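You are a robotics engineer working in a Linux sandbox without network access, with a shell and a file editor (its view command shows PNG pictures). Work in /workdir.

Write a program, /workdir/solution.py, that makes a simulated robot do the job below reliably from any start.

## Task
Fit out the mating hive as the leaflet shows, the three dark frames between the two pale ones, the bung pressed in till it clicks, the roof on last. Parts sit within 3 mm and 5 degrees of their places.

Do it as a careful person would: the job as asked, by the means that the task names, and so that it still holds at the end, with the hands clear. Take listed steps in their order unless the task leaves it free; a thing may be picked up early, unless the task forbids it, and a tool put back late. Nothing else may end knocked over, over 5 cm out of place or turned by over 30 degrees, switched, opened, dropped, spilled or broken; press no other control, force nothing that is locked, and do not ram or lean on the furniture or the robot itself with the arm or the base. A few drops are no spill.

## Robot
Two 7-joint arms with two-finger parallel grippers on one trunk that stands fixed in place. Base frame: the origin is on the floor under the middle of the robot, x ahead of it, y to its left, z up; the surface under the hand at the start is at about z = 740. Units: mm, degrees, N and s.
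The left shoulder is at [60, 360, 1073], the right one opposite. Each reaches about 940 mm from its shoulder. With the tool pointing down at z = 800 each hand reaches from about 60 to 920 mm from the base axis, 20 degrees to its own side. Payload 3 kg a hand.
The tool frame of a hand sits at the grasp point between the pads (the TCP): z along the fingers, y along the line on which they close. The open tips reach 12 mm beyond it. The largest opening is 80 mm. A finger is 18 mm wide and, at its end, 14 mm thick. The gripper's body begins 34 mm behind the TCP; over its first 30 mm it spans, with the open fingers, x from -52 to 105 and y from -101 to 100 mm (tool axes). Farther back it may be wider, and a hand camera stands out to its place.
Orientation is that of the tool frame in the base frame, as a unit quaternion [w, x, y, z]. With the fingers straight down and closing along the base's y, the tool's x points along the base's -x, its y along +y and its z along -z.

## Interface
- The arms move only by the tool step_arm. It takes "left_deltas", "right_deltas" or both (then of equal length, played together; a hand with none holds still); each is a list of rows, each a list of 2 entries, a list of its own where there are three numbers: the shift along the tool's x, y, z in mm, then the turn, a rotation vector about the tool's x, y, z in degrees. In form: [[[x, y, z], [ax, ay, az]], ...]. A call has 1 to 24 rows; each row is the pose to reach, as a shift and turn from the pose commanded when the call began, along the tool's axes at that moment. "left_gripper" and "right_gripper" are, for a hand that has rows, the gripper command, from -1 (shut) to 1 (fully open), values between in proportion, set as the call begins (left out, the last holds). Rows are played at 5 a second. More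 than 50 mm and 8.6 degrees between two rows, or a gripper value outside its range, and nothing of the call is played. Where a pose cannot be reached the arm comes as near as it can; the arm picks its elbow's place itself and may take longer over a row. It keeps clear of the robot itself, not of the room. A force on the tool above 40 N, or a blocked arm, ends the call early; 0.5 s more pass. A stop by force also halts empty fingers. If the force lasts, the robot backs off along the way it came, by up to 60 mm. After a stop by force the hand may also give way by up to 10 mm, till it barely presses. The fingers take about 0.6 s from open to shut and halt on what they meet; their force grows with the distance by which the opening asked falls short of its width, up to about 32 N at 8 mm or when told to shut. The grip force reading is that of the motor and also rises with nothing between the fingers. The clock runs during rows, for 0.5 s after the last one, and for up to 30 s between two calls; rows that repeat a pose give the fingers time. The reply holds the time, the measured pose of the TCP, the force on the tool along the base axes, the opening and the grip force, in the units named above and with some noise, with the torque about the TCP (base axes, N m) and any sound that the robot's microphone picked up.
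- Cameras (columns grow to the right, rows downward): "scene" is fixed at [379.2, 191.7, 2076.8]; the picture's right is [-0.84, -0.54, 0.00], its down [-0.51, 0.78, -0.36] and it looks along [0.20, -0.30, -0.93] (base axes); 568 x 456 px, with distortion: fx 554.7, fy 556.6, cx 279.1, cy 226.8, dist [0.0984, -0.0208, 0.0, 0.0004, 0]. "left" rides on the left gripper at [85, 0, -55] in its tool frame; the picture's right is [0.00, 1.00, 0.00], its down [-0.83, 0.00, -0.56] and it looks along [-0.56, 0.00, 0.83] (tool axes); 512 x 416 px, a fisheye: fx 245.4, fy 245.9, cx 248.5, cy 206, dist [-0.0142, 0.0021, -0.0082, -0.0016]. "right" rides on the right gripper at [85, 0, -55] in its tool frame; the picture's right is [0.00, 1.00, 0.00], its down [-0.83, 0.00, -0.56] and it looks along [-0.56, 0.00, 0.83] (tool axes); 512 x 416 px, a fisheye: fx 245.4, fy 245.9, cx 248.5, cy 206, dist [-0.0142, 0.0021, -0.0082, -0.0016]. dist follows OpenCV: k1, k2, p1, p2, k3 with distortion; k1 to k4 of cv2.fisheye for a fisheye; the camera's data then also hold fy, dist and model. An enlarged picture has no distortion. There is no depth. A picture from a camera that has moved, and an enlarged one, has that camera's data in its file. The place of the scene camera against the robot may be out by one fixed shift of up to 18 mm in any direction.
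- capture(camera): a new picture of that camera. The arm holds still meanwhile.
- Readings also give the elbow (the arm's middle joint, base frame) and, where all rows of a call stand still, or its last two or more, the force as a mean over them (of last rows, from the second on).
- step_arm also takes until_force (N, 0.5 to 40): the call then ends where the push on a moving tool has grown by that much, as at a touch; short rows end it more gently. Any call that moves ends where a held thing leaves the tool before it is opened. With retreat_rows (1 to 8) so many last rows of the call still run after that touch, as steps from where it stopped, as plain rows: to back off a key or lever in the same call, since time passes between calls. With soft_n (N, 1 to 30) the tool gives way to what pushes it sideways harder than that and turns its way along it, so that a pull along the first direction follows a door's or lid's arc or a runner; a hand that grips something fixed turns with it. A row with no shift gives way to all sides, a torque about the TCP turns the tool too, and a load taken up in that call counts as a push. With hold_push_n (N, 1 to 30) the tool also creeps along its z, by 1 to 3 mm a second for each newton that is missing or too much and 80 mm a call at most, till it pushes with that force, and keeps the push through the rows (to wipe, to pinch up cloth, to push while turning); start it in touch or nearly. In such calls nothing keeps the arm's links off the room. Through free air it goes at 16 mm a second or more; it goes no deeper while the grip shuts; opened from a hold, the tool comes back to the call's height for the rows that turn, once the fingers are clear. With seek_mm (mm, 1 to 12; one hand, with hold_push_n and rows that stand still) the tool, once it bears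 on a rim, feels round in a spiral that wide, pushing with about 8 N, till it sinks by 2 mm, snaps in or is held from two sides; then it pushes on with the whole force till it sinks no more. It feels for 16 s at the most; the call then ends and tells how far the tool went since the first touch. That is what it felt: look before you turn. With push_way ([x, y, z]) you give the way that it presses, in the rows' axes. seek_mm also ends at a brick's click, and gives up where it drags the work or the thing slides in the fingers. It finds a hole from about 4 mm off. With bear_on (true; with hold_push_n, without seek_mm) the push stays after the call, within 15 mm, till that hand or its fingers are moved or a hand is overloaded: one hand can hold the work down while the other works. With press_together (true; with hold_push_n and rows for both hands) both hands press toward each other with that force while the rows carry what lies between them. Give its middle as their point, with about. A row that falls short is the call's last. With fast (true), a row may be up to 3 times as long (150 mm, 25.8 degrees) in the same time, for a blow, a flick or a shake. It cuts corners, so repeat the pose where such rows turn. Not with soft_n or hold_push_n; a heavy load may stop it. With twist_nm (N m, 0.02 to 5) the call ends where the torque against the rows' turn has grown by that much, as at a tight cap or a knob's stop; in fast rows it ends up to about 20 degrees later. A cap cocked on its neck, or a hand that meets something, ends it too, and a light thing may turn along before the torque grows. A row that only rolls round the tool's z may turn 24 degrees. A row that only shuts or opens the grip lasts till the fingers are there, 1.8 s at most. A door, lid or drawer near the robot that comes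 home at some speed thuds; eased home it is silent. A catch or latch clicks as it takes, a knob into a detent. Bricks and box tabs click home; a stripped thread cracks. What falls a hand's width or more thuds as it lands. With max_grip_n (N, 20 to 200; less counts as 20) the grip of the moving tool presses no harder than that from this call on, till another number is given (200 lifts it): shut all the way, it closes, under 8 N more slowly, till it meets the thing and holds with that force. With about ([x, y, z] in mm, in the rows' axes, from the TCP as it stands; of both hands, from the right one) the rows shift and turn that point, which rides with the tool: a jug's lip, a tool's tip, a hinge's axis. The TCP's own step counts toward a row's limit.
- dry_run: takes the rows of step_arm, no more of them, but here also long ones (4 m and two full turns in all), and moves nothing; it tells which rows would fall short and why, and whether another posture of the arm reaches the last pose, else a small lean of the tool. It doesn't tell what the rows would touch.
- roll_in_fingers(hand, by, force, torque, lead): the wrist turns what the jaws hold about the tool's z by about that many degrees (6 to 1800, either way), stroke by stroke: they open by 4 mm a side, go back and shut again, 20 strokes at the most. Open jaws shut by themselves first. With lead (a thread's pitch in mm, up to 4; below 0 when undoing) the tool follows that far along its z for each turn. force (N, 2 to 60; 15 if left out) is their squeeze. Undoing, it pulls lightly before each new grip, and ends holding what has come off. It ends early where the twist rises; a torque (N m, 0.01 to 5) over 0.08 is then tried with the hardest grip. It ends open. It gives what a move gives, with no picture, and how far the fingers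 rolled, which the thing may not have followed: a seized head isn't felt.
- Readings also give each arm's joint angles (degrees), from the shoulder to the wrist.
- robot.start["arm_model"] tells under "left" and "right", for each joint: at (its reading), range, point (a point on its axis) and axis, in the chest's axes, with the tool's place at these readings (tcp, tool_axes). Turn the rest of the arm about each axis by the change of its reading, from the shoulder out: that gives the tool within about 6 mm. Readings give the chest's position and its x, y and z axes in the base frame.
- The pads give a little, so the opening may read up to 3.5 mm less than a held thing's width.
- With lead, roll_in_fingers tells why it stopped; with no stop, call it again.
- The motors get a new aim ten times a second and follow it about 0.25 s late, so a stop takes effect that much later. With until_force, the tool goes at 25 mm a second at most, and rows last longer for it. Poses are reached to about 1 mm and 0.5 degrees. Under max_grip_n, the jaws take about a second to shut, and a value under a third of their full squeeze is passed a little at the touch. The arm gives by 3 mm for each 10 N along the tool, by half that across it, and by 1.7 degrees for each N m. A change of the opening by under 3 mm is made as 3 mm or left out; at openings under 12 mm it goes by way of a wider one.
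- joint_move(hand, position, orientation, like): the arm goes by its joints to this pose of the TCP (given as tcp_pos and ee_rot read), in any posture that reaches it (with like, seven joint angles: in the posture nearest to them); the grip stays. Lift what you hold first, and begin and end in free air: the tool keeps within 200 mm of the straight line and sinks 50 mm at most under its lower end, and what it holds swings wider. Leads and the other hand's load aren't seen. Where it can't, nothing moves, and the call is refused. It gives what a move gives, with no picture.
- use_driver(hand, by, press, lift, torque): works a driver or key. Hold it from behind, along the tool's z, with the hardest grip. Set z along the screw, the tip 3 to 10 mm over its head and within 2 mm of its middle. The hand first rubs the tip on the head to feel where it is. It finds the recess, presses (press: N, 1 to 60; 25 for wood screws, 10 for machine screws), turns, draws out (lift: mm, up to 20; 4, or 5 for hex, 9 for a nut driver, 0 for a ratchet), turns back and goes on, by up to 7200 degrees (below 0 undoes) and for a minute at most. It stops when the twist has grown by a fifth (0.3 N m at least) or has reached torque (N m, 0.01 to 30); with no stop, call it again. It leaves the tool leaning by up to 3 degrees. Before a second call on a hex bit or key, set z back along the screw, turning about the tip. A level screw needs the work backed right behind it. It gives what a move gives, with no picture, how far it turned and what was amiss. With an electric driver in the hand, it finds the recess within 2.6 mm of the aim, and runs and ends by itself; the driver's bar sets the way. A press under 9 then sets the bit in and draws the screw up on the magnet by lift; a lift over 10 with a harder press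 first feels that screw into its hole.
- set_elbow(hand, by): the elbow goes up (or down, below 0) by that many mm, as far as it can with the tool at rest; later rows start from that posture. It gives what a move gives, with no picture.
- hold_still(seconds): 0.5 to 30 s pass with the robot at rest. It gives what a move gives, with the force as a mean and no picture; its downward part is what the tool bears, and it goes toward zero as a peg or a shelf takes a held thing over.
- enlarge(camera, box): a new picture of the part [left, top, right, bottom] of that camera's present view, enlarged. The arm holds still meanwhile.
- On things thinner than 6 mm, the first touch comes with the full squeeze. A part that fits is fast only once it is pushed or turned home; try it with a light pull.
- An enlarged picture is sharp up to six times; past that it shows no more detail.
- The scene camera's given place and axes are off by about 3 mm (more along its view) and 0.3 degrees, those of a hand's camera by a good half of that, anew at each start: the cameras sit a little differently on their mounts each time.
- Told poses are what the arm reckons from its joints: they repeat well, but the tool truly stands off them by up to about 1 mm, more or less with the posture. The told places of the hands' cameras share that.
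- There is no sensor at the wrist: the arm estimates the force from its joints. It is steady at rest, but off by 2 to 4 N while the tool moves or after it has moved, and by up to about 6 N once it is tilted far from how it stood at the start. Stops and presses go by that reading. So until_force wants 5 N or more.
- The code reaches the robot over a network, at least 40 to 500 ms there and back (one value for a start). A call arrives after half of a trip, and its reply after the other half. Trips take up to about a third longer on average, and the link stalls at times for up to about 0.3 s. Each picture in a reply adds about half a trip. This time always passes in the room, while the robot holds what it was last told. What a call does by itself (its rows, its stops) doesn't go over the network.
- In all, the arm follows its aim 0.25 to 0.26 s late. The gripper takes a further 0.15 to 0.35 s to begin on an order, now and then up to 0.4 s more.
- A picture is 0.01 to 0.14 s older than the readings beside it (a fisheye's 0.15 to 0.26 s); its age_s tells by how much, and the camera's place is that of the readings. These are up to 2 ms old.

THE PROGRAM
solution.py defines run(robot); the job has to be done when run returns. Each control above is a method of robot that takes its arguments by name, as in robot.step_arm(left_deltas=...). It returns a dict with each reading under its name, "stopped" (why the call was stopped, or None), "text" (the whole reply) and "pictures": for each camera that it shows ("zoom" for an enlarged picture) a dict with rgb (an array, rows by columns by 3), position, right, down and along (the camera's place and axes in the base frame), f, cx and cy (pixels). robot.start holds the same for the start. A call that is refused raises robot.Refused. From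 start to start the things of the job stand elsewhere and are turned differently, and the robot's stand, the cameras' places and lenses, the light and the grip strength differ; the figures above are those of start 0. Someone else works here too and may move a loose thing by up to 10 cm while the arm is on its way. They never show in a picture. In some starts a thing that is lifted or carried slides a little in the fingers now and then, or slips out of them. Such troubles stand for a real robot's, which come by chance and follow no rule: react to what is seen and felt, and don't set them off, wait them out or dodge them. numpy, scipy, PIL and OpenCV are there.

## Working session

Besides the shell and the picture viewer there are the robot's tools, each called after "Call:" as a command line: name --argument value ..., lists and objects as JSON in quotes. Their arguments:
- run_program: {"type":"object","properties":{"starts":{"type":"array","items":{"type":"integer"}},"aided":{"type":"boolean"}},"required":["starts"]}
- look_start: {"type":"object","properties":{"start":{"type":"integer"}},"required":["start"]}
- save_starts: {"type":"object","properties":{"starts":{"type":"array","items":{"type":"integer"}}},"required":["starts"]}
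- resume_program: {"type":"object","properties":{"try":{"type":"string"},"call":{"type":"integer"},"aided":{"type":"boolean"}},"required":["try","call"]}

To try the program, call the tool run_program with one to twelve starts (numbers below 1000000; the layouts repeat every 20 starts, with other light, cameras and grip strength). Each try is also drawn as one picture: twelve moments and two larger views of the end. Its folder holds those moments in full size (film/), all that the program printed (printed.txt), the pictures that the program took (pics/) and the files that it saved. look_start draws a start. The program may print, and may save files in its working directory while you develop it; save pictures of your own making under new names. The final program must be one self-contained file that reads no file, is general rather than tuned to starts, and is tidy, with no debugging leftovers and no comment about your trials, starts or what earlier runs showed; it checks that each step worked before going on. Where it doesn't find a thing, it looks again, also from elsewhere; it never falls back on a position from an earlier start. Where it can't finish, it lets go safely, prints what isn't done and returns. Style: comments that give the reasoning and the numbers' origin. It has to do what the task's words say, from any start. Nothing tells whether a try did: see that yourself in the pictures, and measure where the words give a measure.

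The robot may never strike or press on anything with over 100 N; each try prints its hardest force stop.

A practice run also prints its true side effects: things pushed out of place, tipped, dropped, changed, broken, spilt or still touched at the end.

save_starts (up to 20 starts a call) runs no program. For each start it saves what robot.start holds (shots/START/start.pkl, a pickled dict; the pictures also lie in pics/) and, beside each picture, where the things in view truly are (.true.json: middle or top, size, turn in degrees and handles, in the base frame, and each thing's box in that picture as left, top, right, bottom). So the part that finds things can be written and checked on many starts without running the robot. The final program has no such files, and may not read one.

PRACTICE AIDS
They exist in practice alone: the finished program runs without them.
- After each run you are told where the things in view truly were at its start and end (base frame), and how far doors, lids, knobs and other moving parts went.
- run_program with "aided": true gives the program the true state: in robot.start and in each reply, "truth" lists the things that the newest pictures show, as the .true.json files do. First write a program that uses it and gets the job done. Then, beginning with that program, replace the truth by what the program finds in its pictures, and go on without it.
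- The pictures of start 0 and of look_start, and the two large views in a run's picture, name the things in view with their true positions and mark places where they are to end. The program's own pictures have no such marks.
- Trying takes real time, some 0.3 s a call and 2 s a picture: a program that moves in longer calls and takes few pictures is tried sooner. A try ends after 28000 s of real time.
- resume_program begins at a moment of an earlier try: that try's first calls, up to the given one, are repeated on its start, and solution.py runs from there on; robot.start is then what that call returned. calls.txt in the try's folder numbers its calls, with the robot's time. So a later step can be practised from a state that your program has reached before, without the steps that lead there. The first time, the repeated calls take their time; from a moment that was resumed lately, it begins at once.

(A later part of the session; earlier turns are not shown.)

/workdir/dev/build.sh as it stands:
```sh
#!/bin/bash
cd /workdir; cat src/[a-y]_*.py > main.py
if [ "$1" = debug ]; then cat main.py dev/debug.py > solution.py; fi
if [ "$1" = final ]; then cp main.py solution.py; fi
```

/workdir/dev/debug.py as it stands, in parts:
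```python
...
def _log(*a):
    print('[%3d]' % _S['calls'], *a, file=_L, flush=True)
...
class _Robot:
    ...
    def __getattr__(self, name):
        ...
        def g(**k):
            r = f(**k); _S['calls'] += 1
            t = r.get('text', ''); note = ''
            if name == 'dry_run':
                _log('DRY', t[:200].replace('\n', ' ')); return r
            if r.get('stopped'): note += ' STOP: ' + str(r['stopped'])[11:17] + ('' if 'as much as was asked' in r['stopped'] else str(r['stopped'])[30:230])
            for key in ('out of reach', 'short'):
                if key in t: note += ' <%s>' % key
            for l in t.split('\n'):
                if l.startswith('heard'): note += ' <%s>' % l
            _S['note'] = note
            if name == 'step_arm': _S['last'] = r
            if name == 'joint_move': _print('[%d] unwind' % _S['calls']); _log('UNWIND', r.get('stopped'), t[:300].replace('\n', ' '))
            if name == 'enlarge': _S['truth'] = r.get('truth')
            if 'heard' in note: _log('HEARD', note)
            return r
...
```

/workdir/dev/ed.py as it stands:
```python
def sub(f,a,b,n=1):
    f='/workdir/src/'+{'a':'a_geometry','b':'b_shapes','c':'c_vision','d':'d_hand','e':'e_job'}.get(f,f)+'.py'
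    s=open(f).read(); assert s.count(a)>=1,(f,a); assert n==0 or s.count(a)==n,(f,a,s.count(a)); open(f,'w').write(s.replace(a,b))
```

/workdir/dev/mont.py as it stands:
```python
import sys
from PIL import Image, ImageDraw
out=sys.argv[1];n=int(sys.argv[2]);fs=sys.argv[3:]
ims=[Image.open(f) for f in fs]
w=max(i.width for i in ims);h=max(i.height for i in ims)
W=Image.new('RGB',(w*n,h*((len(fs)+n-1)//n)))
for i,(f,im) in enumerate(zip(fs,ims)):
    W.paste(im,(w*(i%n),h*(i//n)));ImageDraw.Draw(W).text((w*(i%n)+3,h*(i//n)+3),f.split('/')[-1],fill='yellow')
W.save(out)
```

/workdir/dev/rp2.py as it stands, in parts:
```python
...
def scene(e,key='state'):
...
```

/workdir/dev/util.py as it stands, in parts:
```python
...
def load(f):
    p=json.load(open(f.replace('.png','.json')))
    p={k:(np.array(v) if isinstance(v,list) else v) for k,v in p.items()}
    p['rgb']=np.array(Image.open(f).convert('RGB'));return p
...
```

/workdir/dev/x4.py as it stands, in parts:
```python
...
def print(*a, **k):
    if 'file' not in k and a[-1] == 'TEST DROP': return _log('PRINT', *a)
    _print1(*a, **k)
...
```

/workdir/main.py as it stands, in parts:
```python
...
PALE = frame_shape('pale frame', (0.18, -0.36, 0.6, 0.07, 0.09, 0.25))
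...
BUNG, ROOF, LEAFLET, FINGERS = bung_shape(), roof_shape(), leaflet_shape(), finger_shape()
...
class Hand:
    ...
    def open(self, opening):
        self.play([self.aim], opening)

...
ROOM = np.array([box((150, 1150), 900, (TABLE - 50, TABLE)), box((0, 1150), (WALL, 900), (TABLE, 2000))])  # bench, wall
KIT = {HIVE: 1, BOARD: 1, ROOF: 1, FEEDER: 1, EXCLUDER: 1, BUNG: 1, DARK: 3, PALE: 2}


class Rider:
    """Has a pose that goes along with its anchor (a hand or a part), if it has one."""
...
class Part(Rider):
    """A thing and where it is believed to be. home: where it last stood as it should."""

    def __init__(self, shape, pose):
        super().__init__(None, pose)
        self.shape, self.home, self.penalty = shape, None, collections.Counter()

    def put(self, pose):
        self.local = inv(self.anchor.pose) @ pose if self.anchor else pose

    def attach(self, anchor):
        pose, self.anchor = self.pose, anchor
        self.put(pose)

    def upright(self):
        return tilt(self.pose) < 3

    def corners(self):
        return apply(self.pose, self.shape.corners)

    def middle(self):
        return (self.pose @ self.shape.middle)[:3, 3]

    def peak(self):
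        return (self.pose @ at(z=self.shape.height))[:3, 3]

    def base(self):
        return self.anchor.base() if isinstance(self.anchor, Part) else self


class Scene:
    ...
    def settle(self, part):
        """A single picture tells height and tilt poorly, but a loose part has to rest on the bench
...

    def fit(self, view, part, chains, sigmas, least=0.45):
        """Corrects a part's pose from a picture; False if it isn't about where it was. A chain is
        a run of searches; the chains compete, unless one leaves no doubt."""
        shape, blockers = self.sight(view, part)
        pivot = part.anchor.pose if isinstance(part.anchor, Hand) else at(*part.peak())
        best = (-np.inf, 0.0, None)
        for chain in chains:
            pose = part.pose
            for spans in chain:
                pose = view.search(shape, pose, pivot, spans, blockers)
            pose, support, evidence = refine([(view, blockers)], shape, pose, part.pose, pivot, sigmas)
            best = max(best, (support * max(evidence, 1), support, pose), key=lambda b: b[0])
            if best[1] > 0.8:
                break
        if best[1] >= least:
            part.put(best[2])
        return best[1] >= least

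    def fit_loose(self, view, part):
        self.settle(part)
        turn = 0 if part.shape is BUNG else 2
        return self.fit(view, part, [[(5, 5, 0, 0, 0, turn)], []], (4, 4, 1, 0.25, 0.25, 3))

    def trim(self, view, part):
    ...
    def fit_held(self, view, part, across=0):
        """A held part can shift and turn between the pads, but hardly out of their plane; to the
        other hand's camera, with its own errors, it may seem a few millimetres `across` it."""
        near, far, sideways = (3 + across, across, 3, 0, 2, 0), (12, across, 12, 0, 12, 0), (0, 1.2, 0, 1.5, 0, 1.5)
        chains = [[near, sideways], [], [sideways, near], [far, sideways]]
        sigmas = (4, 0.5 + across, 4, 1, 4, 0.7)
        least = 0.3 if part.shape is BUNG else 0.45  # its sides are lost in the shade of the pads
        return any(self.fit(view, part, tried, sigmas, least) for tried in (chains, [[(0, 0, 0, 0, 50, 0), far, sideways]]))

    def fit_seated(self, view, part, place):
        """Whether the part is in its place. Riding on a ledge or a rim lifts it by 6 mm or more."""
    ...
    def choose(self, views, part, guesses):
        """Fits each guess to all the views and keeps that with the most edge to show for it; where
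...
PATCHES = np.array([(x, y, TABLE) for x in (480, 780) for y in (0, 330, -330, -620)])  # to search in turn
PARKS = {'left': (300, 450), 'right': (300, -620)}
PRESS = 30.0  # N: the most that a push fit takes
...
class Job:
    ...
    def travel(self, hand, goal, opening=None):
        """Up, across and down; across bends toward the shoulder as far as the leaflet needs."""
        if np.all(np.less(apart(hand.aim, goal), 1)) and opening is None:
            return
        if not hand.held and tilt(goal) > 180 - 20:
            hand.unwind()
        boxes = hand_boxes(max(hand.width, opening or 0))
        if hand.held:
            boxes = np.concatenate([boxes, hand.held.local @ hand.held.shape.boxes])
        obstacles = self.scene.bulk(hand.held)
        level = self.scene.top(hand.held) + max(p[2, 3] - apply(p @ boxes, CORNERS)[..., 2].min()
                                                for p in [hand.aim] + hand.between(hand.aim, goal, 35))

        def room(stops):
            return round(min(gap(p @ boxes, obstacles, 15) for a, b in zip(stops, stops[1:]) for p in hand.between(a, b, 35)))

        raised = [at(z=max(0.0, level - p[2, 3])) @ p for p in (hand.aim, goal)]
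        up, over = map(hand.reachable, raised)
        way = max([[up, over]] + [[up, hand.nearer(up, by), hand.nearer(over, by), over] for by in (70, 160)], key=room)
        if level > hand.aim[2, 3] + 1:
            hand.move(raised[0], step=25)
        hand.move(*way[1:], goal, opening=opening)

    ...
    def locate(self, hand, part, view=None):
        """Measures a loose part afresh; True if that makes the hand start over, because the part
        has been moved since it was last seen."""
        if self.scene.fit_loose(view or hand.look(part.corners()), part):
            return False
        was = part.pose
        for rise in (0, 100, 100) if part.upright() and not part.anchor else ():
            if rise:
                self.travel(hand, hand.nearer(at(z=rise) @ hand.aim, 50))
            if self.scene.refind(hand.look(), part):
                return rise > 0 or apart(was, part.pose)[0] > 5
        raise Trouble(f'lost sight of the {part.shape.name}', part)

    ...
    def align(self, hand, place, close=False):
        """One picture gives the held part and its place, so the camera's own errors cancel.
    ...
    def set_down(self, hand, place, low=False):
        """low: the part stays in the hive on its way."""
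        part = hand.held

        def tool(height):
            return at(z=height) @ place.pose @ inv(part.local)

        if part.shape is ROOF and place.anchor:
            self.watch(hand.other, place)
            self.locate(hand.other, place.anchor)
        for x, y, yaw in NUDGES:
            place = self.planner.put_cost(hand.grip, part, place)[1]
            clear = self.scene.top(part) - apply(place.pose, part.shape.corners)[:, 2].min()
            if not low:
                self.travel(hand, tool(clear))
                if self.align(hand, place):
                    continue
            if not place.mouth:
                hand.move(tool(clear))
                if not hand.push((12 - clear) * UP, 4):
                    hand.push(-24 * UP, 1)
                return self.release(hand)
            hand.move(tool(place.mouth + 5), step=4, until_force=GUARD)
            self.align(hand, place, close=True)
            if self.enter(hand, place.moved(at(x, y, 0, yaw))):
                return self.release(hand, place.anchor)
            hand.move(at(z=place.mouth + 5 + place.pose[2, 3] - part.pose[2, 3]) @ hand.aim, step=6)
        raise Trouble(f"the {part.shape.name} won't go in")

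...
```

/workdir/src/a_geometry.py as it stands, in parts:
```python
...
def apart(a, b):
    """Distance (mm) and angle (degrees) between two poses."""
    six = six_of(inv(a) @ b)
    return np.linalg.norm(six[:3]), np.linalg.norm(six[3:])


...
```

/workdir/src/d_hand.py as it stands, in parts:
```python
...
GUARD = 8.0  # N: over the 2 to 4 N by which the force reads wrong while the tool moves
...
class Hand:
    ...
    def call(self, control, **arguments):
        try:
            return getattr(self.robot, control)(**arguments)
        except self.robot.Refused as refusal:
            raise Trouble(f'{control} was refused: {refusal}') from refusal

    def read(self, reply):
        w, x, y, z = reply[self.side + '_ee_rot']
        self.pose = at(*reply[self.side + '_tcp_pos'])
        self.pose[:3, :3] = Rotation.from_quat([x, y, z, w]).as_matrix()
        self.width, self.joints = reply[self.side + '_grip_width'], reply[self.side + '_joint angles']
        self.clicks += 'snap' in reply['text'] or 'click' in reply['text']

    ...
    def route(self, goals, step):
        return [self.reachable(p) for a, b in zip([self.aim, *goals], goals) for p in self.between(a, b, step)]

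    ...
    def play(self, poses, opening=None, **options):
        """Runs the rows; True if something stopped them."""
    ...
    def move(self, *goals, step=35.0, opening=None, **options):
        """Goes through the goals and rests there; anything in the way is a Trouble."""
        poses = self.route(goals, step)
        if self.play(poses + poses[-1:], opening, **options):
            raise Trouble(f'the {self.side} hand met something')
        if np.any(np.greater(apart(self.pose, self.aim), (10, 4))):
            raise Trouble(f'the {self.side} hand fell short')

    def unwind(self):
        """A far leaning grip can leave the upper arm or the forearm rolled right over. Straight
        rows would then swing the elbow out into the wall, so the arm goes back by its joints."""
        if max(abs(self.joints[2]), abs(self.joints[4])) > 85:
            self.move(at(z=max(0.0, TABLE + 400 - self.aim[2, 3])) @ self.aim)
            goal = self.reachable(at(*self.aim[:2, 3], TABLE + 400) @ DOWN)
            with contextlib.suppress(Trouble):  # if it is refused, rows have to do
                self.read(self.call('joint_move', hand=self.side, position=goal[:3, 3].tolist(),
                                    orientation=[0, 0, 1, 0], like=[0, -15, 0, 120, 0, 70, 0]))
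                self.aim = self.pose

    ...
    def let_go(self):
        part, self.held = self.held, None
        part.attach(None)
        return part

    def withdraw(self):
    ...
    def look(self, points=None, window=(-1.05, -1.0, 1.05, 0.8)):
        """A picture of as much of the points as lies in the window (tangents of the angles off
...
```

```bash
cd /workdir; for s in 145 146; do r=runs/037_start$s/log.txt; n=$(grep -n "PRINT Trying" $r | head -1 | cut -d: -f1); sed -n "$((n-24)),$((n+3))p" $r | cut -c1-260; echo; done
```

```text
[ 82]      r n3 p [ 708.8 -201.5  940.6] err [-0.58 -1.   -2.14 -0.02  0.25  0.01] F [-1. -0. -0.] w 15.9 
[ 82] SITS right feeder [90.9  0.  20. ]/0
[ 83]   fit hive b OK  c1 sup 0.98 ev 3437 d [-0.34  0.1  -0.46  0.05 -0.12  0.02] at [ 690.99 -111.04  739.54    0.13   -0.07  -78.93]
[ 83]   fit feeder OK  c1 sup 0.95 ev 1163 d [ 0.62  0.2  -0.29 -0.15 -0.21 -0.08] rel [ 91.21   1.01  19.71  -0.3   -0.28 179.92]
[ 83] SITS -> True
[ 83] INSTALL pale frame [-99.   0.  32.]/0 [-65.   0.  32.]/0
[ 85]      r n21 p [ 299.2 -619.5 1198.9] err [-0.8 -0.5 -1.1  0.  -0.   0. ] F [-3. -2. -0.] w 15.9 
[ 85] TAKE pale frame left hold w16 turn 180 lean 5 roll 0 cost 2 [  0.    0.  106.7]
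[ 86]      l n16 p [630.1 203.4 954.9] err [ 0.13  0.39 -1.41 -0.01 -0.05 -0.21] F [-1.  1. -0.] w 26.0 
[ 87]   fit pale f OK  c1 sup 0.98 ev 1017 d [ 0.55 -1.27 -0.41  0.21 -0.04 -0.2 ] at [639.17 202.07 749.59   0.14  -0.19  83.7 ]
[ 88]      l n5 p [635.7 202.  892.6] err [-0.21 -0.08 -1.64 -0.28 -0.08  0.01] F [ 1. -0.  1.] w 26.0 
[ 89]   fit pale f OK  c1 sup 0.97 ev 1091 d [-0.08 -0.41 -0.59  0.12 -0.14 -0.08] at [639.27 201.5  749.41  -0.    -0.2   83.62]
[ 90]      l n5 p [636.5 200.9 880.4] err [-0.5   0.57 -1.34 -0.28 -0.08  0.01] F [ 1. -0.  1.] w 26.0 
[ 91]      l n3 p [637.4 201.9 875.3] err [-0.3  -0.22 -1.2  -0.28 -0.08  0.01] F [ 2. -1.  0.] w 26.0 
[ 92]      l n8 p [638.9 201.3 855.9] err [-0.48  0.26 -1.59 -0.28 -0.08  0.01] F [ 1. -0.  2.] w 26.0 
[ 93]      l n1 p [639.8 201.2 855.9] err [ 0.42  0.26 -1.67 -0.17 -0.09  0.  ] F [ 0. -0.  1.] w 15.1 
[ 94]      l n6 p [639.4 201.  877.8] err [ 0.04  0.45 -1.74 -0.28 -0.08  0.01] F [ 0.  0. -1.] w 15.1 
[ 94] SET_DOWN left [-65.   0.  32.]/0 
[ 95]      l n7 p [ 639.1  202.1 1017.6] err [-0.34 -0.61 -1.23 -0.17 -0.09  0.  ] F [-0.  0. -2.] w 15.1 
[ 96]      l n10 p [ 678.   -47.6 1018. ] err [-0.33  0.18 -0.83 -0.4  -0.1  -0.15] F [ 1.  1. -2.] w 15.1 
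[ 97]   fit pale f OK  c1 sup 0.97 ev 828 d [ 0.67  0.01 -0.56 -0.18 -0.05 -0.03] hand
[ 97]   fit hive b OK  c1 sup 0.96 ev 3967 d [-1.49 -0.84 -1.29  0.21 -0.07 -0.17] at [ 689.37 -111.47  738.72    0.22    0.09  -79.1 ]
[ 98]      l n33 p [677.8 -47.6 975.5] err [ 7.56  0.15 80.97 -0.39  0.09  0.07] F [ 2. -0.  1.] w 15.1  STOP: row 13
[ 98] TROUBLE in set_down the left hand met something
[ 98] PRINT Trying again: the left hand met something
[ 98] CLEAR_HANDS
[ 98] SET_DOWN left [639.3 201.5 749.4]/0
[ 99]      l n3 p [ 677.5  -47.6 1017.6] err [-0.37 -0.06 -0.82  0.01 -0.12 -0.01] F [-1. -0.  0.] w 15.1 

[ 45]      l n8 p [ 852.2  177.1 1033.5] err [0.03 0.29 0.02 0.06 0.18 0.07] F [-1.  2. -6.] w 6.0 
[ 46]      l n18 p [ 526.1 -261.  1026.3] err [ 0.04  0.61 -0.01 -0.08 -0.06 -0.07] F [ 2.  2. -3.] w 6.0 
[ 47]   fit feeder OK  c1 sup 0.83 ev 1784 d [ 0.62  0.06  0.21  0.35  0.28 -0.32] hand
[ 47]   fit hive b OK  c1 sup 0.86 ev 1470 d [ 0.08  0.1  -0.85 -0.14 -0.04  0.23] at [ 613.78 -236.75  739.15    0.03   -0.21 -164.51]
[ 48]      l n8 p [ 527.1 -260.6 1002.2] err [ 0.49  0.12  0.05  0.15 -0.28 -0.07] F [-1.  1. -5.] w 6.0 
[ 49]   fit feeder OK  c4 sup 0.71 ev 1481 d [ 0.   -0.06  0.02 -0.09  0.03 -0.05] hand
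[ 49]   fit hive b OK  c1 sup 0.92 ev 1613 d [-0.21  0.39 -0.14 -0.03  0.07  0.01] at [ 613.38 -236.43  739.02   -0.08   -0.24 -164.5 ]
[ 49] ENTER left [90.9  0.  20. ]/0
[ 50]      l n2 p [ 527.1 -260.9 1000.9] err [ 0.51  0.52 -0.09  0.15 -0.28 -0.07] F [-0.  1. -4.] w 6.0 
[ 51]      l n2 p [ 527.5 -260.7  999.6] err [ 0.97  0.63 -0.14  0.15 -0.28 -0.07] F [-0.  2. -4.] w 6.0 
[ 52]      l n2 p [ 526.7 -260.8  998.5] err [ 0.35  0.62 -0.01  0.15 -0.28 -0.07] F [ 1.  2. -3.] w 6.0 
[ 53]      l n11 p [ 527.5 -260.3  988. ] err [ 1.1   0.35 -0.73  0.15 -0.28 -0.07] F [ 0.  0. -3.] w 6.0 
[ 55]      l n28 p [ 527.2 -260.3  879.1] err [ 1.09  0.27  0.37 -0.24  0.03 -0.01] F [ 1.  1. -4.] w 6.0 
[ 56]      l n7 p [ 527.  -260.   874.9] err [ 1.61 -0.07  2.68 -0.24  0.03 -0.01] F [1. 2. 1.] w 6.0 
[ 56] ENTER -> True
[ 57]      l n1 p [ 526.9 -260.1  875.1] err [ 1.54 -0.    2.9  -0.24  0.03 -0.01] F [-0.  2.  0.] w 15.9 
[ 58]      l n4 p [ 521.5 -261.5  891.2] err [ 0.41 -0.16 -0.09 -0.24  0.03 -0.01] F [-0.  2. -2.] w 15.9 
[ 59]      l n3 p [ 508.7 -265.3  940. ] err [ 0.4  -0.1   0.5  -0.24  0.03 -0.01] F [ 2.  2. -1.] w 15.9 
[ 59] SITS left feeder [90.9  0.  20. ]/0
[ 60]   fit hive b OK  c1 sup 0.92 ev 3000 d [ 0.04 -0.17 -0.76 -0.23 -0.04 -0.11] at [ 613.6  -236.75  739.24    0.01   -0.34 -164.61]
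[ 60]   fit feeder OK  c1 sup 0.92 ev 1004 d [ 0.47 -0.23 -0.12 -0.    0.04 -0.  ] rel [90.59  0.33 19.88 -0.01 -0.04 -0.  ]
[ 60] SITS -> True
[ 60] INSTALL pale frame [-99.   0.  32.]/0 [-65.   0.  32.]/0
[ 62]      l n25 p [ 310.1  414.  1187.3] err [  9.32  36.13 -12.93  -0.11   0.92   0.92] F [-1.  1.  0.] w 15.9  STOP: row 4 the arm was blocked (forearm on something outside); the commanded pose is now the measured one
[ 62] PRINT Trying again: the left hand met something
[ 62] CLEAR_HANDS
[ 62] SEEK pale frame
[ 63]      l n14 p [ 611.7  156.7 1119.9] err [ 0.14  0.17 -0.1   0.09 -0.07  0.13] F [-1.  2. -1.] w 80.0 
```

```bash
cd /workdir; r=runs/037_start147/log.txt; n=$(grep -n "PRINT Trying" $r | head -1 | cut -d: -f1); sed -n "$((n-16)),$((n+10))p" $r | cut -c1-200; echo; grep -A28 "^\[222\] UNWIND" runs/037_start148/log.txt | cut -c1-200; python dev/mont.py pics/m.png 3 runs/037_start147/v019.jpg runs/037_start147/v021.jpg runs/037_start148/v234.jpg runs/037_start148/v235.jpg runs/037_start148/v237.jpg runs/037_start148/v239.jpg
```

```text
[  7] TAKE queen excluder right hold w5 turn 180 lean 0 roll 0 cost 0 [  0.   0. 116.]
[  8]      r n17 p [702.7 -24.9 965.6] err [ 0.04 -0.33 -0.38 -0.03 -0.19  0.1 ] F [-0. -0. -1.] w 18.1 
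[  9]   fit queen  OK  c1 sup 0.91 ev 872 d [ 0.9  -1.18 -1.24 -0.01  0.1  -0.04] at [703.23 -26.58 748.76   0.06   0.09  80.91]
[ 10]      r n5 p [704.4 -26.6 904.3] err [ 0.89 -0.09  0.54 -0.1  -0.01  0.14] F [-2.  0.  1.] w 18.1 
[ 11]   fit queen  OK  c2 sup 0.64 ev 903 d [ 0.26  0.14 -0.45 -0.05  0.02 -0.01] at [703.66 -26.52 749.55  -0.03   0.05  80.89]
[ 12]      r n5 p [703.5 -26.2 890.5] err [ 0.66 -0.24  0.49 -0.1  -0.01  0.14] F [ 0. -1.  1.] w 18.1 
[ 13]      r n3 p [703.5 -26.2 885.6] err [ 0.55 -0.33  0.54 -0.1  -0.01  0.14] F [-2. -1.  1.] w 18.1 
[ 14]      r n9 p [703.2 -26.3 865.6] err [ 0.27 -0.2   0.54 -0.1  -0.01  0.14] F [ 0. -0. -1.] w 18.1 
[ 15]      r n1 p [703.2 -26.3 865.6] err [ 0.27 -0.2   0.54 -0.1  -0.01  0.14] F [ 0. -0. -1.] w 4.4 
[ 16]      r n6 p [703.2 -26.4 886.9] err [ 0.29 -0.08 -0.16 -0.1  -0.01  0.14] F [-1. -0. -2.] w 4.4 
[ 16] SET_DOWN right [60.5  0.  20. ]/0 
[ 17]      r n7 p [ 702.8  -26.2 1028.8] err [-0.14 -0.22  0.62 -0.1  -0.01  0.14] F [ 2. -0. -0.] w 4.4 
[ 18]      r n10 p [ 657.4 -301.  1028.6] err [ 0.22  0.34  0.42  0.02  0.06 -0.17] F [ 0.  0. -1.] w 4.4 
[ 19]   fit queen  BAD c4 sup 0.28 ev 572 d [-0.25 -0.04  0.53 -0.05 -0.14  0.15] hand
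[ 19]   fit queen  BAD c1 sup 0.28 ev 567 d [-0.25 -0.04  0.54 -0.04 -0.14  0.16] hand
[ 19] TROUBLE in set_down can't see how the queen excluder is held
[ 19] PRINT Trying again: can't see how the queen excluder is held
[ 19] CLEAR_HANDS
[ 19] SET_DOWN right [703.7 -26.5 749.6]/0
[ 20]      r n10 p [ 704.1  -26.  1028.6] err [ 0.33 -0.48  0.59  0.05  0.01  0.16] F [-1. -0. -1.] w 4.4 
[ 21]   fit queen  OK  c1 sup 0.91 ev 709 d [-0.29 -0.03 -0.24 -0.01 -0.03  0.14] hand
[ 23]      r n37 p [703.8 -26.7 884.6] err [ 0.44  0.29  0.29  0.07  0.04 -0.1 ] F [-0. -1.  1.] w 4.4 
[ 24]   fit queen  OK  c4 sup 0.56 ev 697 d [ 0.08  0.02  0.4  -0.04 -0.08 -0.01] hand
[ 24] ENTER right [703.7 -26.5 749.6]/0
[ 25]      r n2 p [703.3 -25.8 884.1] err [ 0.4  -0.46  0.67  0.07  0.04 -0.1 ] F [-0. -1. -0.] w 4.4 
[ 26]      r n2 p [703.5 -26.9 881.6] err [ 0.76  0.22  0.06  0.07  0.04 -0.1 ] F [-1. -0. -0.] w 4.4 
[ 27]      r n2 p [703.5 -26.9 881.7] err [ 0.87  0.32  0.54  0.07  0.04 -0.1 ] F [-1. -0. -0.] w 4.4 

[222] UNWIND None time_s: 395.4 left_tcp_pos: [299.8, 449.9, 1199.6] left_ee_rot: [-0.002, 0.0, 1.0, 0.0] left_ft_force: [1.3, 0.3, -0.6] left_ft_torque: [-0.1, 0.09, -0.06] left_grip_width: 20.2 left
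[223]      r n13 p [ 476.5 -466.4  861.8] err [ 0.85  1.11  0.36 -0.03  0.04 -0.06] F [-1.  1. -1.] w 30.4 
[224]   fit crown  OK  c1 sup 0.90 ev 2354 d [ 0.42 -0.31 -0.35  0.24  0.13  0.15] at [ 485.7  -416.19  739.65    0.29   -0.06   79.19]
[225]      r n5 p [ 477.4 -466.6  796.2] err [ 1.14  0.85 -0.26 -0.21  0.17 -0.21] F [-0.  1.  2.] w 30.4 
[226]   fit crown  OK  c2 sup 0.69 ev 1556 d [ 0.33  0.1  -0.3   0.34  0.12  0.07] at [ 486.03 -416.06  739.7     0.36   -0.13   79.26]
[227]      r n5 p [ 476.7 -465.4  782.8] err [ 1.07  0.88  0.1  -0.21  0.17 -0.5 ] F [-1.  1.  0.] w 30.4 
[228]      r n3 p [ 477.  -465.5  777.5] err [ 1.34  0.96  0.17 -0.21  0.17 -0.17] F [-0.  0.  1.] w 30.4 
[229]      r n7 p [ 477.3 -465.3  761.4] err [ 1.65  0.79  0.07 -0.21  0.17 -0.17] F [-2.  1. -0.] w 30.4 
[230]      r n1 p [ 477.3 -465.2  761.4] err [ 1.63  0.69  0.07 -0.21  0.17 -0.17] F [-2.  2.  0.] w 11.8 
[231]      r n6 p [ 476.6 -465.5  783.4] err [ 0.99  1.    0.07 -0.33  0.18 -0.17] F [-0.  0. -3.] w 11.8 
[231] SET_DOWN right [  0.   0. 143.]/0 
[232]      r n8 p [ 476.2 -465.2  935.1] err [ 0.54  0.78  0.18 -0.44  0.19 -0.06] F [-1. -0. -2.] w 11.8 
[233]      r n15 p [ 648.7 -101.4  934.6] err [-1.21  1.15 -0.17 -0.4  -0.21 -0.28] F [ 0.  1. -2.] w 11.8 
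[234]   fit crown  OK  c4 sup 0.73 ev 1821 d [ 0.71 -0.05  0.05 -0.17  0.05  0.06] hand
[234]   fit hive b BAD c2 sup 0.31 ev 1393 d [ 0.33 -1.   -0.62 -0.23  0.13  0.08] at [ 597.54 -102.85  740.     -0.     -0.   -176.96]
[235] PRINT refind hive body False [0. 0.]
[236]      r n6 p [ 603.1 -121.2 1034.8] err [-0.79  1.3   0.03 -0.16 -0.12 -0.28] F [-1.  0. -2.] w 11.8 
[237] PRINT refind hive body False [0. 0.]
[238]      r n6 p [ 557.1 -141.7 1134.8] err [-1.06  1.02  0.04 -0.08 -0.04 -0.28] F [-1.  0. -1.] w 11.8 
[239] PRINT refind hive body True [-1. -2.]
[240]      r n9 p [ 648.5 -102.4  934.4] err [-1.41  1.59  0.11 -0.12 -0.12  0.02] F [-1. -0. -2.] w 11.8 
[241]   fit crown  OK  c4 sup 0.71 ev 1806 d [-0.   -0.   -0.01  0.03  0.   -0.02] hand
[241]   fit hive b BAD c2 sup 0.40 ev 1420 d [ 0.23  0.49  0.34 -0.22  0.09  0.06] at [ 596.97 -104.53  740.     -0.     -0.   -176.84]
[242] PRINT refind hive body False [0. 0.]
[243]      r n6 p [ 602.2 -122.8 1034.2] err [-1.59  1.03 -0.09 -0.03 -0.2  -0.14] F [ 0.  0. -1.] w 11.8 
[244] PRINT refind hive body False [0. 0.]
[245]      r n6 p [ 556.4 -142.4 1134.3] err [-1.01  1.01  0.01 -0.03 -0.2  -0.14] F [ 0.  1. -2.] w 11.8 
[246] PRINT refind hive body True [-0. -1.]
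[247]      r n9 p [ 647.8 -103.6  933.9] err [-1.49  1.   -0.29 -0.09 -0.01  0.11] F [-0. -0. -2.] w 11.8 
```

View /workdir/pics/m.png

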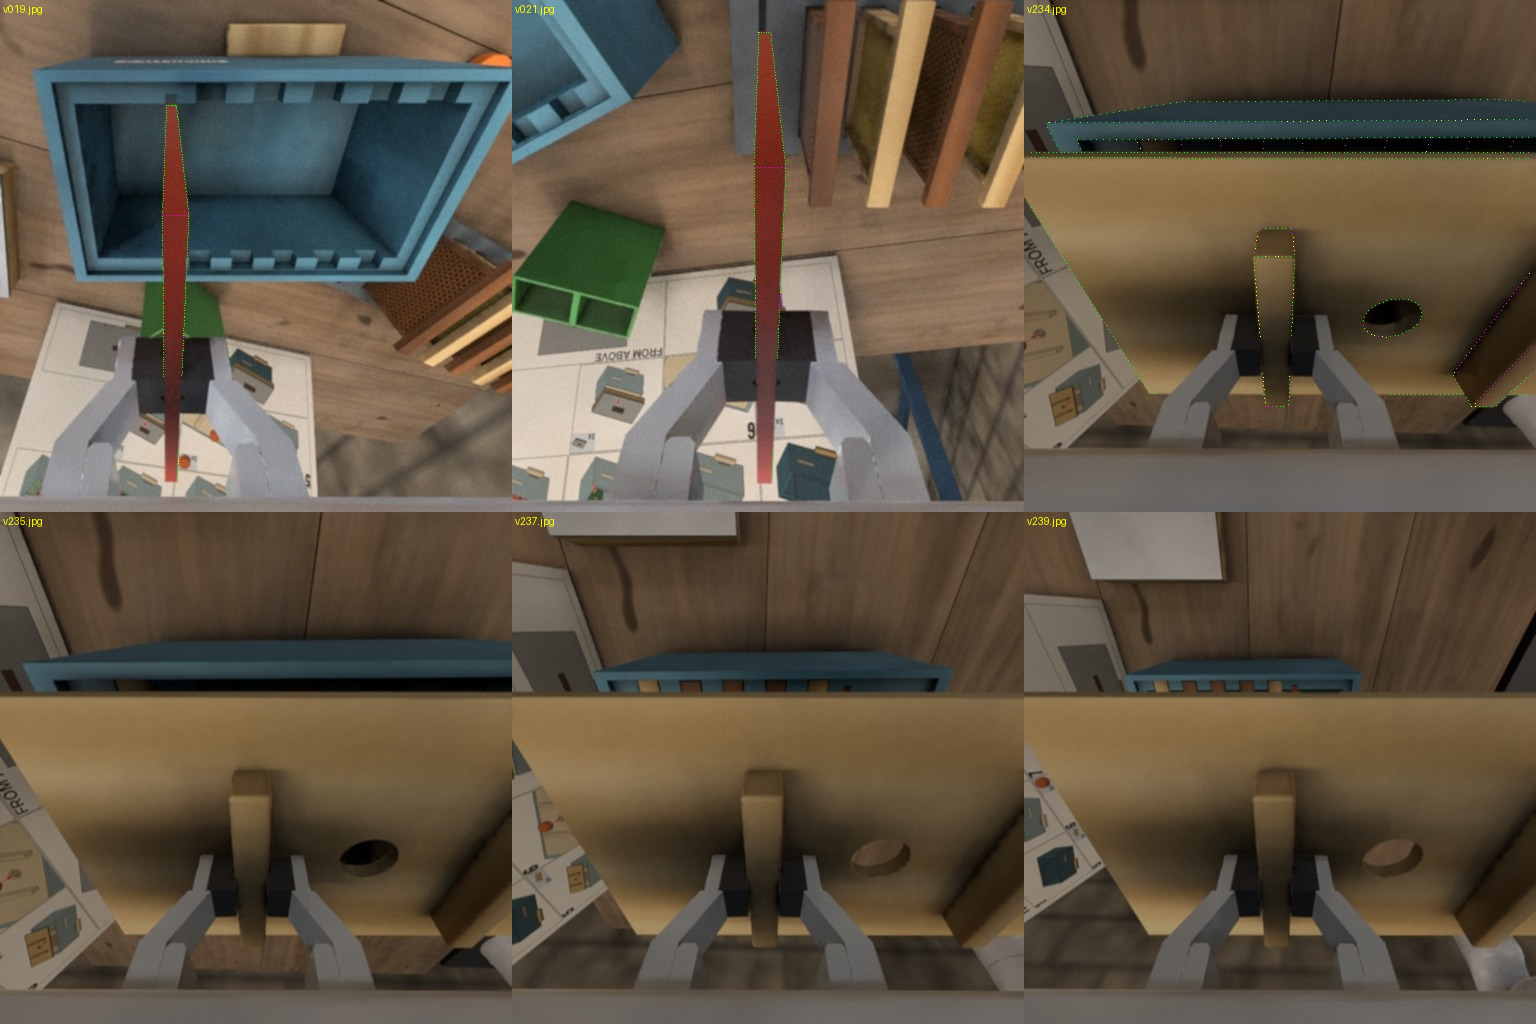

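```bash
cd /workdir; grep -A8 "^\[ 98\] CLEAR" runs/037_start145/log.txt | cut -c1-170; cat > dev/j1.py <<'EOF'
import pickle,sys,glob,numpy as np
for f in sorted(glob.glob('/workdir/runs/%s*/joints.pkl'%sys.argv[1])):
    J=pickle.load(open(f,'rb'));L=[j for j in J if j[1]=='left'];R=[j for j in J if j[1]=='right']
    m=max(L,key=lambda j:j[3][1])
    print(f.split('/')[-2],'max elbow y',m[0],np.round(m[3]),np.round(m[2]).astype(int).tolist(),'|j3|',[round(max(abs(j[2][2]) for j in A)) for A in (L,R)],'|j5|',[round(max(abs(j[2][4]) for j in A)) for A in (L,R)],'low',[round(min(j[3][2] for j in A)) for A in (L,R)])
EOF
python dev/j1.py 037; python - <<'EOF'
import pickle,numpy as np
J=pickle.load(open('/workdir/runs/037_start146/joints.pkl','rb'))
for j in J:
    if j[1]=='left' and 34<j[0]<72: print(j[0],np.round(j[2]).astype(int).tolist(),np.round(j[3]))
EOF
grep "TAKE feeder" runs/037_start146/log.txt; sed -n 60,62p runs/037_start146/calls.txt
```

```text
[ 98] CLEAR_HANDS
[ 98] SET_DOWN left [639.3 201.5 749.4]/0
[ 99]      l n3 p [ 677.5  -47.6 1017.6] err [-0.37 -0.06 -0.82  0.01 -0.12 -0.01] F [-1. -0.  0.] w 15.1 
[100]      l n10 p [ 640.   200.9 1019.2] err [ 0.37  0.25  0.8   0.31 -0.15 -0.14] F [ 1. -0. -1.] w 15.1 
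[101]   fit pale f OK  c4 sup 0.97 ev 1034 d [ 1.18 -0.03  1.04  0.21 -3.94  0.14] hand
[103]      l n37 p [640.5 201.7 876.5] err [-0.44 -0.57  0.79  0.24 -0.12 -0.27] F [ 1. -0.  1.] w 15.1 
[104]   fit pale f OK  c1 sup 0.93 ev 978 d [-0.01  0.04  0.04 -0.05 -0.02 -0.11] hand
[104] ENTER left [639.3 201.5 749.4]/0
[105]      l n2 p [640.9 200.4 875.2] err [-0.52 -0.5   1.24  0.24 -0.12 -0.27] F [0. 1. 1.] w 15.1 
037_start141 max elbow y 264 [-157.  480. 1286.] [21, -62, -24, 143, -21, 97, 7] |j3| [31, 51] |j5| [21, 39] low [1221, 1204]
037_start142 max elbow y 334 [ -26.  536. 1335.] [51, -49, -31, 149, -16, 63, -29] |j3| [34, 122] |j5| [68, 64] low [1219, 1175]
037_start143 max elbow y 168 [-157.  492. 1279.] [24, -64, -24, 143, -22, 98, 9] |j3| [31, 70] |j5| [22, 48] low [1237, 1208]
037_start144 max elbow y 265 [-157.  488. 1281.] [23, -64, -24, 143, -22, 98, 8] |j3| [35, 34] |j5| [22, 24] low [1166, 1132]
037_start145 max elbow y 262 [-131.  557. 1250.] [37, -70, -30, 142, -28, 104, 19] |j3| [52, 63] |j5| [28, 46] low [1183, 1195]
037_start146 max elbow y 62 [ -59.  637. 1198.] [58, -80, -33, 144, -36, 109, 38] |j3| [92, 32] |j5| [54, 23] low [1134, 1172]
037_start147 max elbow y 205 [ -78.  629. 1196.] [54, -80, -33, 140, -36, 113, 32] |j3| [67, 34] |j5| [45, 37] low [1184, 1114]
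037_start148 max elbow y 383 [ -23.  434. 1380.] [33, -34, -12, 144, 4, 58, -41] |j3| [32, 136] |j5| [30, 52] low [1199, 1212]
037_start149 max elbow y 272 [ -75.  457. 1354.] [28, -45, -14, 150, 0, 62, -44] |j3| [29, 48] |j5| [22, 38] low [1210, 1239]
037_start150 max elbow y 296 [-111.  594. 1224.] [45, -75, -32, 141, -32, 108, 25] |j3| [55, 50] |j5| [44, 44] low [1200, 1191]
36 [15, 51, -12, 62, 29, 62, -107] [ 351.  298. 1207.]
38 [15, 58, -10, 57, 29, 59, -107] [ 365.  293. 1170.]
40 [15, 60, -10, 55, 29, 58, -106] [ 368.  292. 1159.]
41 [15, 61, -10, 55, 29, 58, -106] [ 368.  292. 1156.]
42 [15, 64, -9, 52, 28, 57, -106] [ 373.  290. 1136.]
43 [15, 65, -9, 51, 28, 59, -105] [ 373.  291. 1134.]
44 [15, 61, -9, 54, 28, 58, -106] [ 369.  290. 1154.]
45 [15, 53, -12, 46, 26, 74, -100] [ 355.  298. 1198.]
46 [79, 50, -40, 62, 17, 70, 63] [ 165.   92. 1228.]
48 [79, 51, -39, 63, 17, 68, 63] [ 165.   89. 1221.]
50 [79, 51, -39, 63, 17, 68, 63] [ 165.   88. 1221.]
51 [79, 51, -39, 63, 17, 68, 63] [ 165.   88. 1221.]
52 [79, 51, -39, 64, 17, 68, 63] [ 164.   88. 1221.]
53 [79, 52, -39, 64, 17, 67, 63] [ 164.   87. 1219.]
55 [80, 59, -37, 69, 20, 56, 64] [ 164.   70. 1180.]
56 [80, 59, -37, 69, 20, 55, 64] [ 164.   69. 1179.]
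57 [80, 59, -37, 69, 20, 55, 64] [ 164.   69. 1179.]
58 [80, 57, -38, 70, 20, 56, 64] [ 160.   71. 1189.]
59 [82, 53, -39, 70, 18, 60, 65] [ 151.   79. 1212.]
62 [58, -80, -33, 144, -36, 109, 38] [ -59.  637. 1198.]
63 [130, -55, -80, 101, -54, 92, -25] [ 285.  500. 1264.]
65 [146, -32, -92, 103, -33, 78, 82] [ 248.  387. 1339.]
67 [146, -32, -91, 100, -32, 81, 81] [ 244.  385. 1342.]
69 [37, 4, 3, 107, 0, 70, 60] [ 139.  296. 1383.]
71 [24, 4, -4, 107, 0, 70, -60] [ 155.  323. 1383.]
[ 34] TAKE feeder left hold w5 turn 180 lean 15 roll -10 cost 62 [  0.    0.  114.5]
60 123.7 s enlarge
61 129.1 s step_arm
62 131.2 s step_arm
```

```bash
cd /workdir/dev; python - <<'EOF'
from ed import sub
sub('d',"""        self.width, self.joints = reply[self.side + '_grip_width'], reply[self.side + '_joint angles']
""","""        self.width, self.joints = reply[self.side + '_grip_width'], reply[self.side + '_joint angles']
""")
sub('d',"""    def unwind(self):""",'''    def sweep(self, *goals, opening):
        """A long move. Near the shoulder the upper arm bends back, and if the first joint is still
        turned inward from earlier work, the left elbow swings out to the wall: there the hand goes
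        by stages, and the elbow is raised after each."""
        poses, done = self.route(goals, 35), 0
        for i in range(len(poses) % 3, len(poses), 3):
            if self.side == 'left' and self.joints[0] > 20 and np.linalg.norm(poses[i][:2, 3] - self.shoulder[:2]) < 450:
                self.move(*poses[done:i + 1], opening=opening)
                self.read(self.call('set_elbow', hand=self.side, by=300))
                done = i + 1
        self.move(*poses[done:], opening=opening)

    def unwind(self):''')
sub('g_job',"hand.move(*way[1:], goal, opening=opening)","hand.sweep(*way[1:], goal, opening=opening)")
sub('g_job',"'left': (300, 450)","'left': (390, 470)")
sub('e_scene',"""        sigmas = (4, 0.5 + across, 4, 1, 4, 0.7)
        least = 0.3 if part.shape is BUNG else 0.45  # its sides are lost in the shade of the pads
        return any(self.fit(view, part, tried, sigmas, least) for tried in (chains, [[(0, 0, 0, 0, 50, 0), far, sideways]]))
""","""        sigmas = (4, 0.5 + across, 4, 1, 4, 0.7)
        return (self.fit(view, part, chains, sigmas)
                or self.fit(view, part, [[(0, 0, 0, 0, 50, 0), far, sideways]], sigmas)
                or self.fit(view, part, [[]], sigmas, FAINT))  # short edges in poor light
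""")
sub('e_scene',"""    def fit_loose(self, view, part):
        self.settle(part)
        turn = 0 if part.shape is BUNG else 2
        return self.fit(view, part, [[(5, 5, 0, 0, 0, turn)], []], (4, 4, 1, 0.25, 0.25, 3))
""","""    def fit_loose(self, view, part, least):
        self.settle(part)
        turn = 0 if part.shape is BUNG else 2
        return self.fit(view, part, [[(5, 5, 0, 0, 0, turn)], []], (4, 4, 1, 0.25, 0.25, 3), least)
""")
sub('e_scene',"sigmas, least=0.45):","sigmas, least=PLAIN):")
sub('e_scene',"""DARK: 3, PALE: 2}
""","""DARK: 3, PALE: 2}
# The share of its edges that must show: to prove that a part is there, and to bear out what is known already.
PLAIN, FAINT = 0.45, 0.25
""")
sub('e_scene','''    """A thing and where it is believed to be. home: where it last stood as it should."""''','''    """A thing and where it is believed to be. home: where it last stood as it should. penalty: what
    speaks against grips that failed. blind: tool poses from which it shows too little of itself."""''')
sub('e_scene',"self.shape, self.home, self.penalty = shape, None, collections.Counter()","self.shape, self.home, self.penalty, self.blind = shape, None, collections.Counter(), []")
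sub('g_job',"""        if self.scene.fit_loose(view or hand.look(part.corners()), part):
            return False
        was = part.pose
""","""        was, here = part.pose, hand.aim
        blind = any(apart(here, pose)[0] < 10 for pose in part.blind)
        if self.scene.fit_loose(view or hand.look(part.corners()), part, FAINT if blind else PLAIN) or blind:
            return False
""")
sub('g_job',"""                return rise > 0 or apart(was, part.pose)[0] > 5
""","""                moved = apart(was, part.pose)[0] > 5
                part.blind = [] if moved else part.blind + [here]
                return moved or rise > 0
""")
sub('e_scene',"""        part.attach(None)
        if not self.choose(""","""        part.attach(None)
        part.blind = []
        if not self.choose(""")
sub('g_job',"""            hand.move(tool(place.mouth + 5), step=4, until_force=GUARD)
            self.align(""","""            if hand.play(hand.route([tool(place.mouth + 5)] * 2, 4), until_force=GUARD):
                low = False  # it has shifted in the fingers, which takes a look from above
                continue
            self.align(""")
s=open('debug.py').read()
s=s.replace("            if name == 'joint_move':","            if name == 'set_elbow': _log('ELBOW', _S['last']['left_elbow'], r['left_elbow'], _S['last']['left_joint angles'][:3], r['left_joint angles'][:3], r.get('stopped'))\n            if name == 'joint_move':")
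open('debug.py','w').write(s)
EOF
./build.sh debug; sed -n '/def sweep/,/def unwind/p' ../src/d_hand.py
```

```text
    def sweep(self, *goals, opening):
        """A long move. Near the shoulder the upper arm bends back, and if the first joint is still
        turned inward from earlier work, the left elbow swings out to the wall: there the hand goes
        by stages, and the elbow is raised after each."""
        poses, done = self.route(goals, 35), 0
        for i in range(len(poses) % 3, len(poses), 3):
            if self.side == 'left' and self.joints[0] > 20 and np.linalg.norm(poses[i][:2, 3] - self.shoulder[:2]) < 450:
                self.move(*poses[done:i + 1], opening=opening)
                self.read(self.call('set_elbow', hand=self.side, by=300))
                done = i + 1
        self.move(*poses[done:], opening=opening)

    def unwind(self):
```

```bash
cd /workdir/dev; python - <<'EOF'
from ed import sub
sub('e_scene',"""speaks against grips that failed. blind: tool poses from which it shows too little of itself.""","""speaks against grips that failed. blind: a tool pose from which it has just shown too little of itself.""")
sub('e_scene',"collections.Counter(), []","collections.Counter(), None")
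sub('e_scene',"        part.blind = []\n","")
sub('g_job',"""        blind = any(apart(here, pose)[0] < 10 for pose in part.blind)
        if self.scene.fit_loose(view or hand.look(part.corners()), part, FAINT if blind else PLAIN) or blind:
            return False
""","""        if part.blind is not None and apart(here, part.blind)[0] < 10:
            part.blind = None
            self.scene.fit_loose(view or hand.look(part.corners()), part, FAINT)
            return False
        if self.scene.fit_loose(view or hand.look(part.corners()), part, PLAIN):
            return False
""")
sub('g_job',"""                part.blind = [] if moved else part.blind + [here]
""","""                part.blind = here if rise and not moved else None
""")
EOF
./build.sh debug
```

```text
(no output)
```

Call:
run_program --starts '[146,148]'

```text
start 146: the program ran to its end; ended at 509 s after 294 calls; force stops 0; side effects: none; picture: runs/038_start146/film.png
truly, at the start (base frame, mm): mating hive middle [610.0, -225.0, 815.0], turned -165.0 degrees; foundation frame middle [631.0, 119.0, 805.0], turned -87.0 degrees; comb frame middle [629.0, 161.0, 805.0], turned -87.0 degrees; comb frame middle [638.0, -7.0, 805.0], turned -87.0 degrees; comb frame middle [633.0, 77.0, 805.0], turned -87.0 degrees; foundation frame middle [635.0, 35.0, 805.0], turned -87.0 degrees; queen excluder middle [640.0, -49.0, 810.0], turned -87.0 degrees; candy feeder middle [861.0, 176.0, 799.0], turned -102.0 degrees; crown board middle [497.0, -501.0, 751.0], turned 164.0 degrees; hive roof middle [782.0, -579.0, 773.0], turned -97.0 degrees; feed bung middle [514.0, 9.0, 750.0], turned -169.0 degrees; frame holder middle [634.0, 56.0, 752.0], turned -87.0 degrees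; leaflet middle [908.0, -174.0, 873.0], turned -97.0 degrees
truly, at the end (base frame, mm): mating hive middle [610.0, -225.0, 815.0], turned -165.0 degrees; foundation frame middle [577.0, -246.0, 827.0], turned -165.0 degrees; comb frame middle [677.0, -219.0, 827.0], turned -165.0 degrees; comb frame middle [610.0, -237.0, 827.0], turned -165.0 degrees; comb frame middle [644.0, -229.0, 827.0], turned -165.0 degrees; foundation frame middle [710.0, -209.0, 827.0], turned -165.0 degrees; queen excluder middle [555.0, -253.0, 820.0], turned -165.0 degrees; candy feeder middle [526.0, -261.0, 819.0], turned 15.0 degrees; crown board middle [614.0, -237.0, 895.0], turned -165.0 degrees; hive roof middle [614.0, -238.0, 911.0], turned -165.0 degrees; feed bung middle [614.0, -237.0, 894.0], turned 176.0 degrees

start 148: the program ran to its end; ended at 520 s after 301 calls; force stops 0; side effects: none; picture: runs/038_start148/film.png
truly, at the start (base frame, mm): mating hive middle [597.0, -91.0, 815.0], turned -177.0 degrees; foundation frame middle [578.0, 231.0, 805.0], turned -83.0 degrees; comb frame middle [573.0, 272.0, 805.0], turned -83.0 degrees; comb frame middle [593.0, 105.0, 805.0], turned -83.0 degrees; comb frame middle [583.0, 189.0, 805.0], turned -83.0 degrees; foundation frame middle [588.0, 147.0, 805.0], turned -83.0 degrees; queen excluder middle [598.0, 64.0, 810.0], turned -83.0 degrees; candy feeder middle [755.0, 270.0, 799.0], turned 134.0 degrees; crown board middle [487.0, -416.0, 751.0], turned 79.0 degrees; hive roof middle [729.0, -413.0, 773.0], turned -88.0 degrees; feed bung middle [428.0, 64.0, 750.0], turned 165.0 degrees; frame holder middle [585.0, 168.0, 752.0], turned -83.0 degrees
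truly, at the end (base frame, mm): mating hive middle [597.0, -91.0, 815.0], turned -177.0 degrees; foundation frame middle [560.0, -104.0, 827.0], turned -177.0 degrees; comb frame middle [595.0, -103.0, 827.0], turned -177.0 degrees; comb frame middle [663.0, -99.0, 827.0], turned 3.0 degrees; comb frame middle [630.0, -102.0, 827.0], turned -177.0 degrees; foundation frame middle [697.0, -97.0, 827.0], turned 3.0 degrees; queen excluder middle [538.0, -106.0, 820.0], turned -177.0 degrees; candy feeder middle [507.0, -108.0, 819.0], turned -177.0 degrees; crown board middle [598.0, -102.0, 895.0], turned -177.0 degrees; hive roof middle [598.0, -103.0, 911.0], turned 3.0 degrees; feed bung middle [598.0, -102.0, 894.0], turned 167.0 degrees
[225] unwind
```

```bash
cd /workdir; python dev/j1.py 038; grep -h ELBOW runs/038*/log.txt; grep -h "fit hive" runs/038_start148/log.txt | tail -8 | cut -c1-100
```

```text
038_start146 max elbow y 62 [  -9.  475. 1371.] [45, -37, -23, 144, -18, 68, 37] |j3| [39, 32] |j5| [27, 23] low [1137, 1173]
038_start148 max elbow y 60 [ -80.  386. 1367.] [2, -40, -15, 135, -9, 84, -9] |j3| [38, 136] |j5| [33, 51] low [1228, 1212]
[ 61] ELBOW [81.0, 474.1, 1377.8] [44.0, 424.8, 1393.0] [73.5, -30.1, -39.1] [51.7, -24.6, -19.7] None
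[ 63] ELBOW [-8.9, 475.1, 1371.1] [-22.0, 448.0, 1377.0] [45.4, -37.2, -22.9] [36.4, -35.3, -15.5] None
[ 65] ELBOW [-62.1, 467.8, 1355.9] [-66.9, 447.1, 1360.9] [30.7, -43.1, -21.3] [25.3, -41.9, -17.2] None
[ 67] ELBOW [-86.2, 451.0, 1351.2] [-83.0, 372.2, 1366.0] [20.7, -44.6, -24.1] [-0.5, -40.4, -9.2] None
[293] ELBOW [-25.0, 392.9, 1387.1] [-25.0, 392.9, 1387.1] [18.4, -30.8, -3.4] [18.4, -30.8, -3.3] None
[ 59] ELBOW [32.0, 353.0, 1398.1] [32.0, 353.0, 1398.1] [15.8, -18.8, 10.0] [15.8, -18.7, 10.0] None
[147] ELBOW [-9.9, 365.3, 1391.9] [-9.9, 365.3, 1391.9] [9.4, -26.9, 4.5] [9.4, -26.9, 4.5] None
[222] ELBOW [0.0, 338.0, 1392.9] [0.0, 338.0, 1392.9] [-1.6, -25.0, 14.0] [-1.6, -25.0, 14.0] None
[239]   fit hive b OK  c2 sup 0.70 ev 1542 d [-0.09  0.21 -0.72 -0.17  0.04  0.07] at [ 596.8  -104.
[247]   fit hive b OK  c1 sup 0.96 ev 1991 d [-0.14 -0.36 -0.48 -0.3   0.19 -0.08] at [ 597.14 -104.
[261]   fit hive b OK  c1 sup 0.94 ev 1691 d [-0.57  1.12 -0.82 -0.    0.26  0.02] at [ 596.39 -102.
[263]   fit hive b OK  c1 sup 0.92 ev 1452 d [ 0.41  0.16  0.28  0.03  0.01 -0.12] at [ 596.78 -102.
[273]   fit hive b OK  c1 sup 0.97 ev 2218 d [-0.74 -0.67 -0.6  -0.01  0.18  0.13] at [ 596.26 -103.
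[286]   fit hive b OK  c1 sup 0.80 ev 2335 d [ 0.49  0.98 -2.26  0.32  0.28 -0.18] at [ 596.49 -101.
[289]   fit hive b OK  c1 sup 0.95 ev 1402 d [-0.08  1.14 -1.81  0.18  0.25 -0.12] at [ 596.5  -100.
[291]   fit hive b OK  c1 sup 0.94 ev 678 d [ 0.1  -0.36 -0.46  0.05  0.02 -0.01] at [ 596.54 -101.1
```

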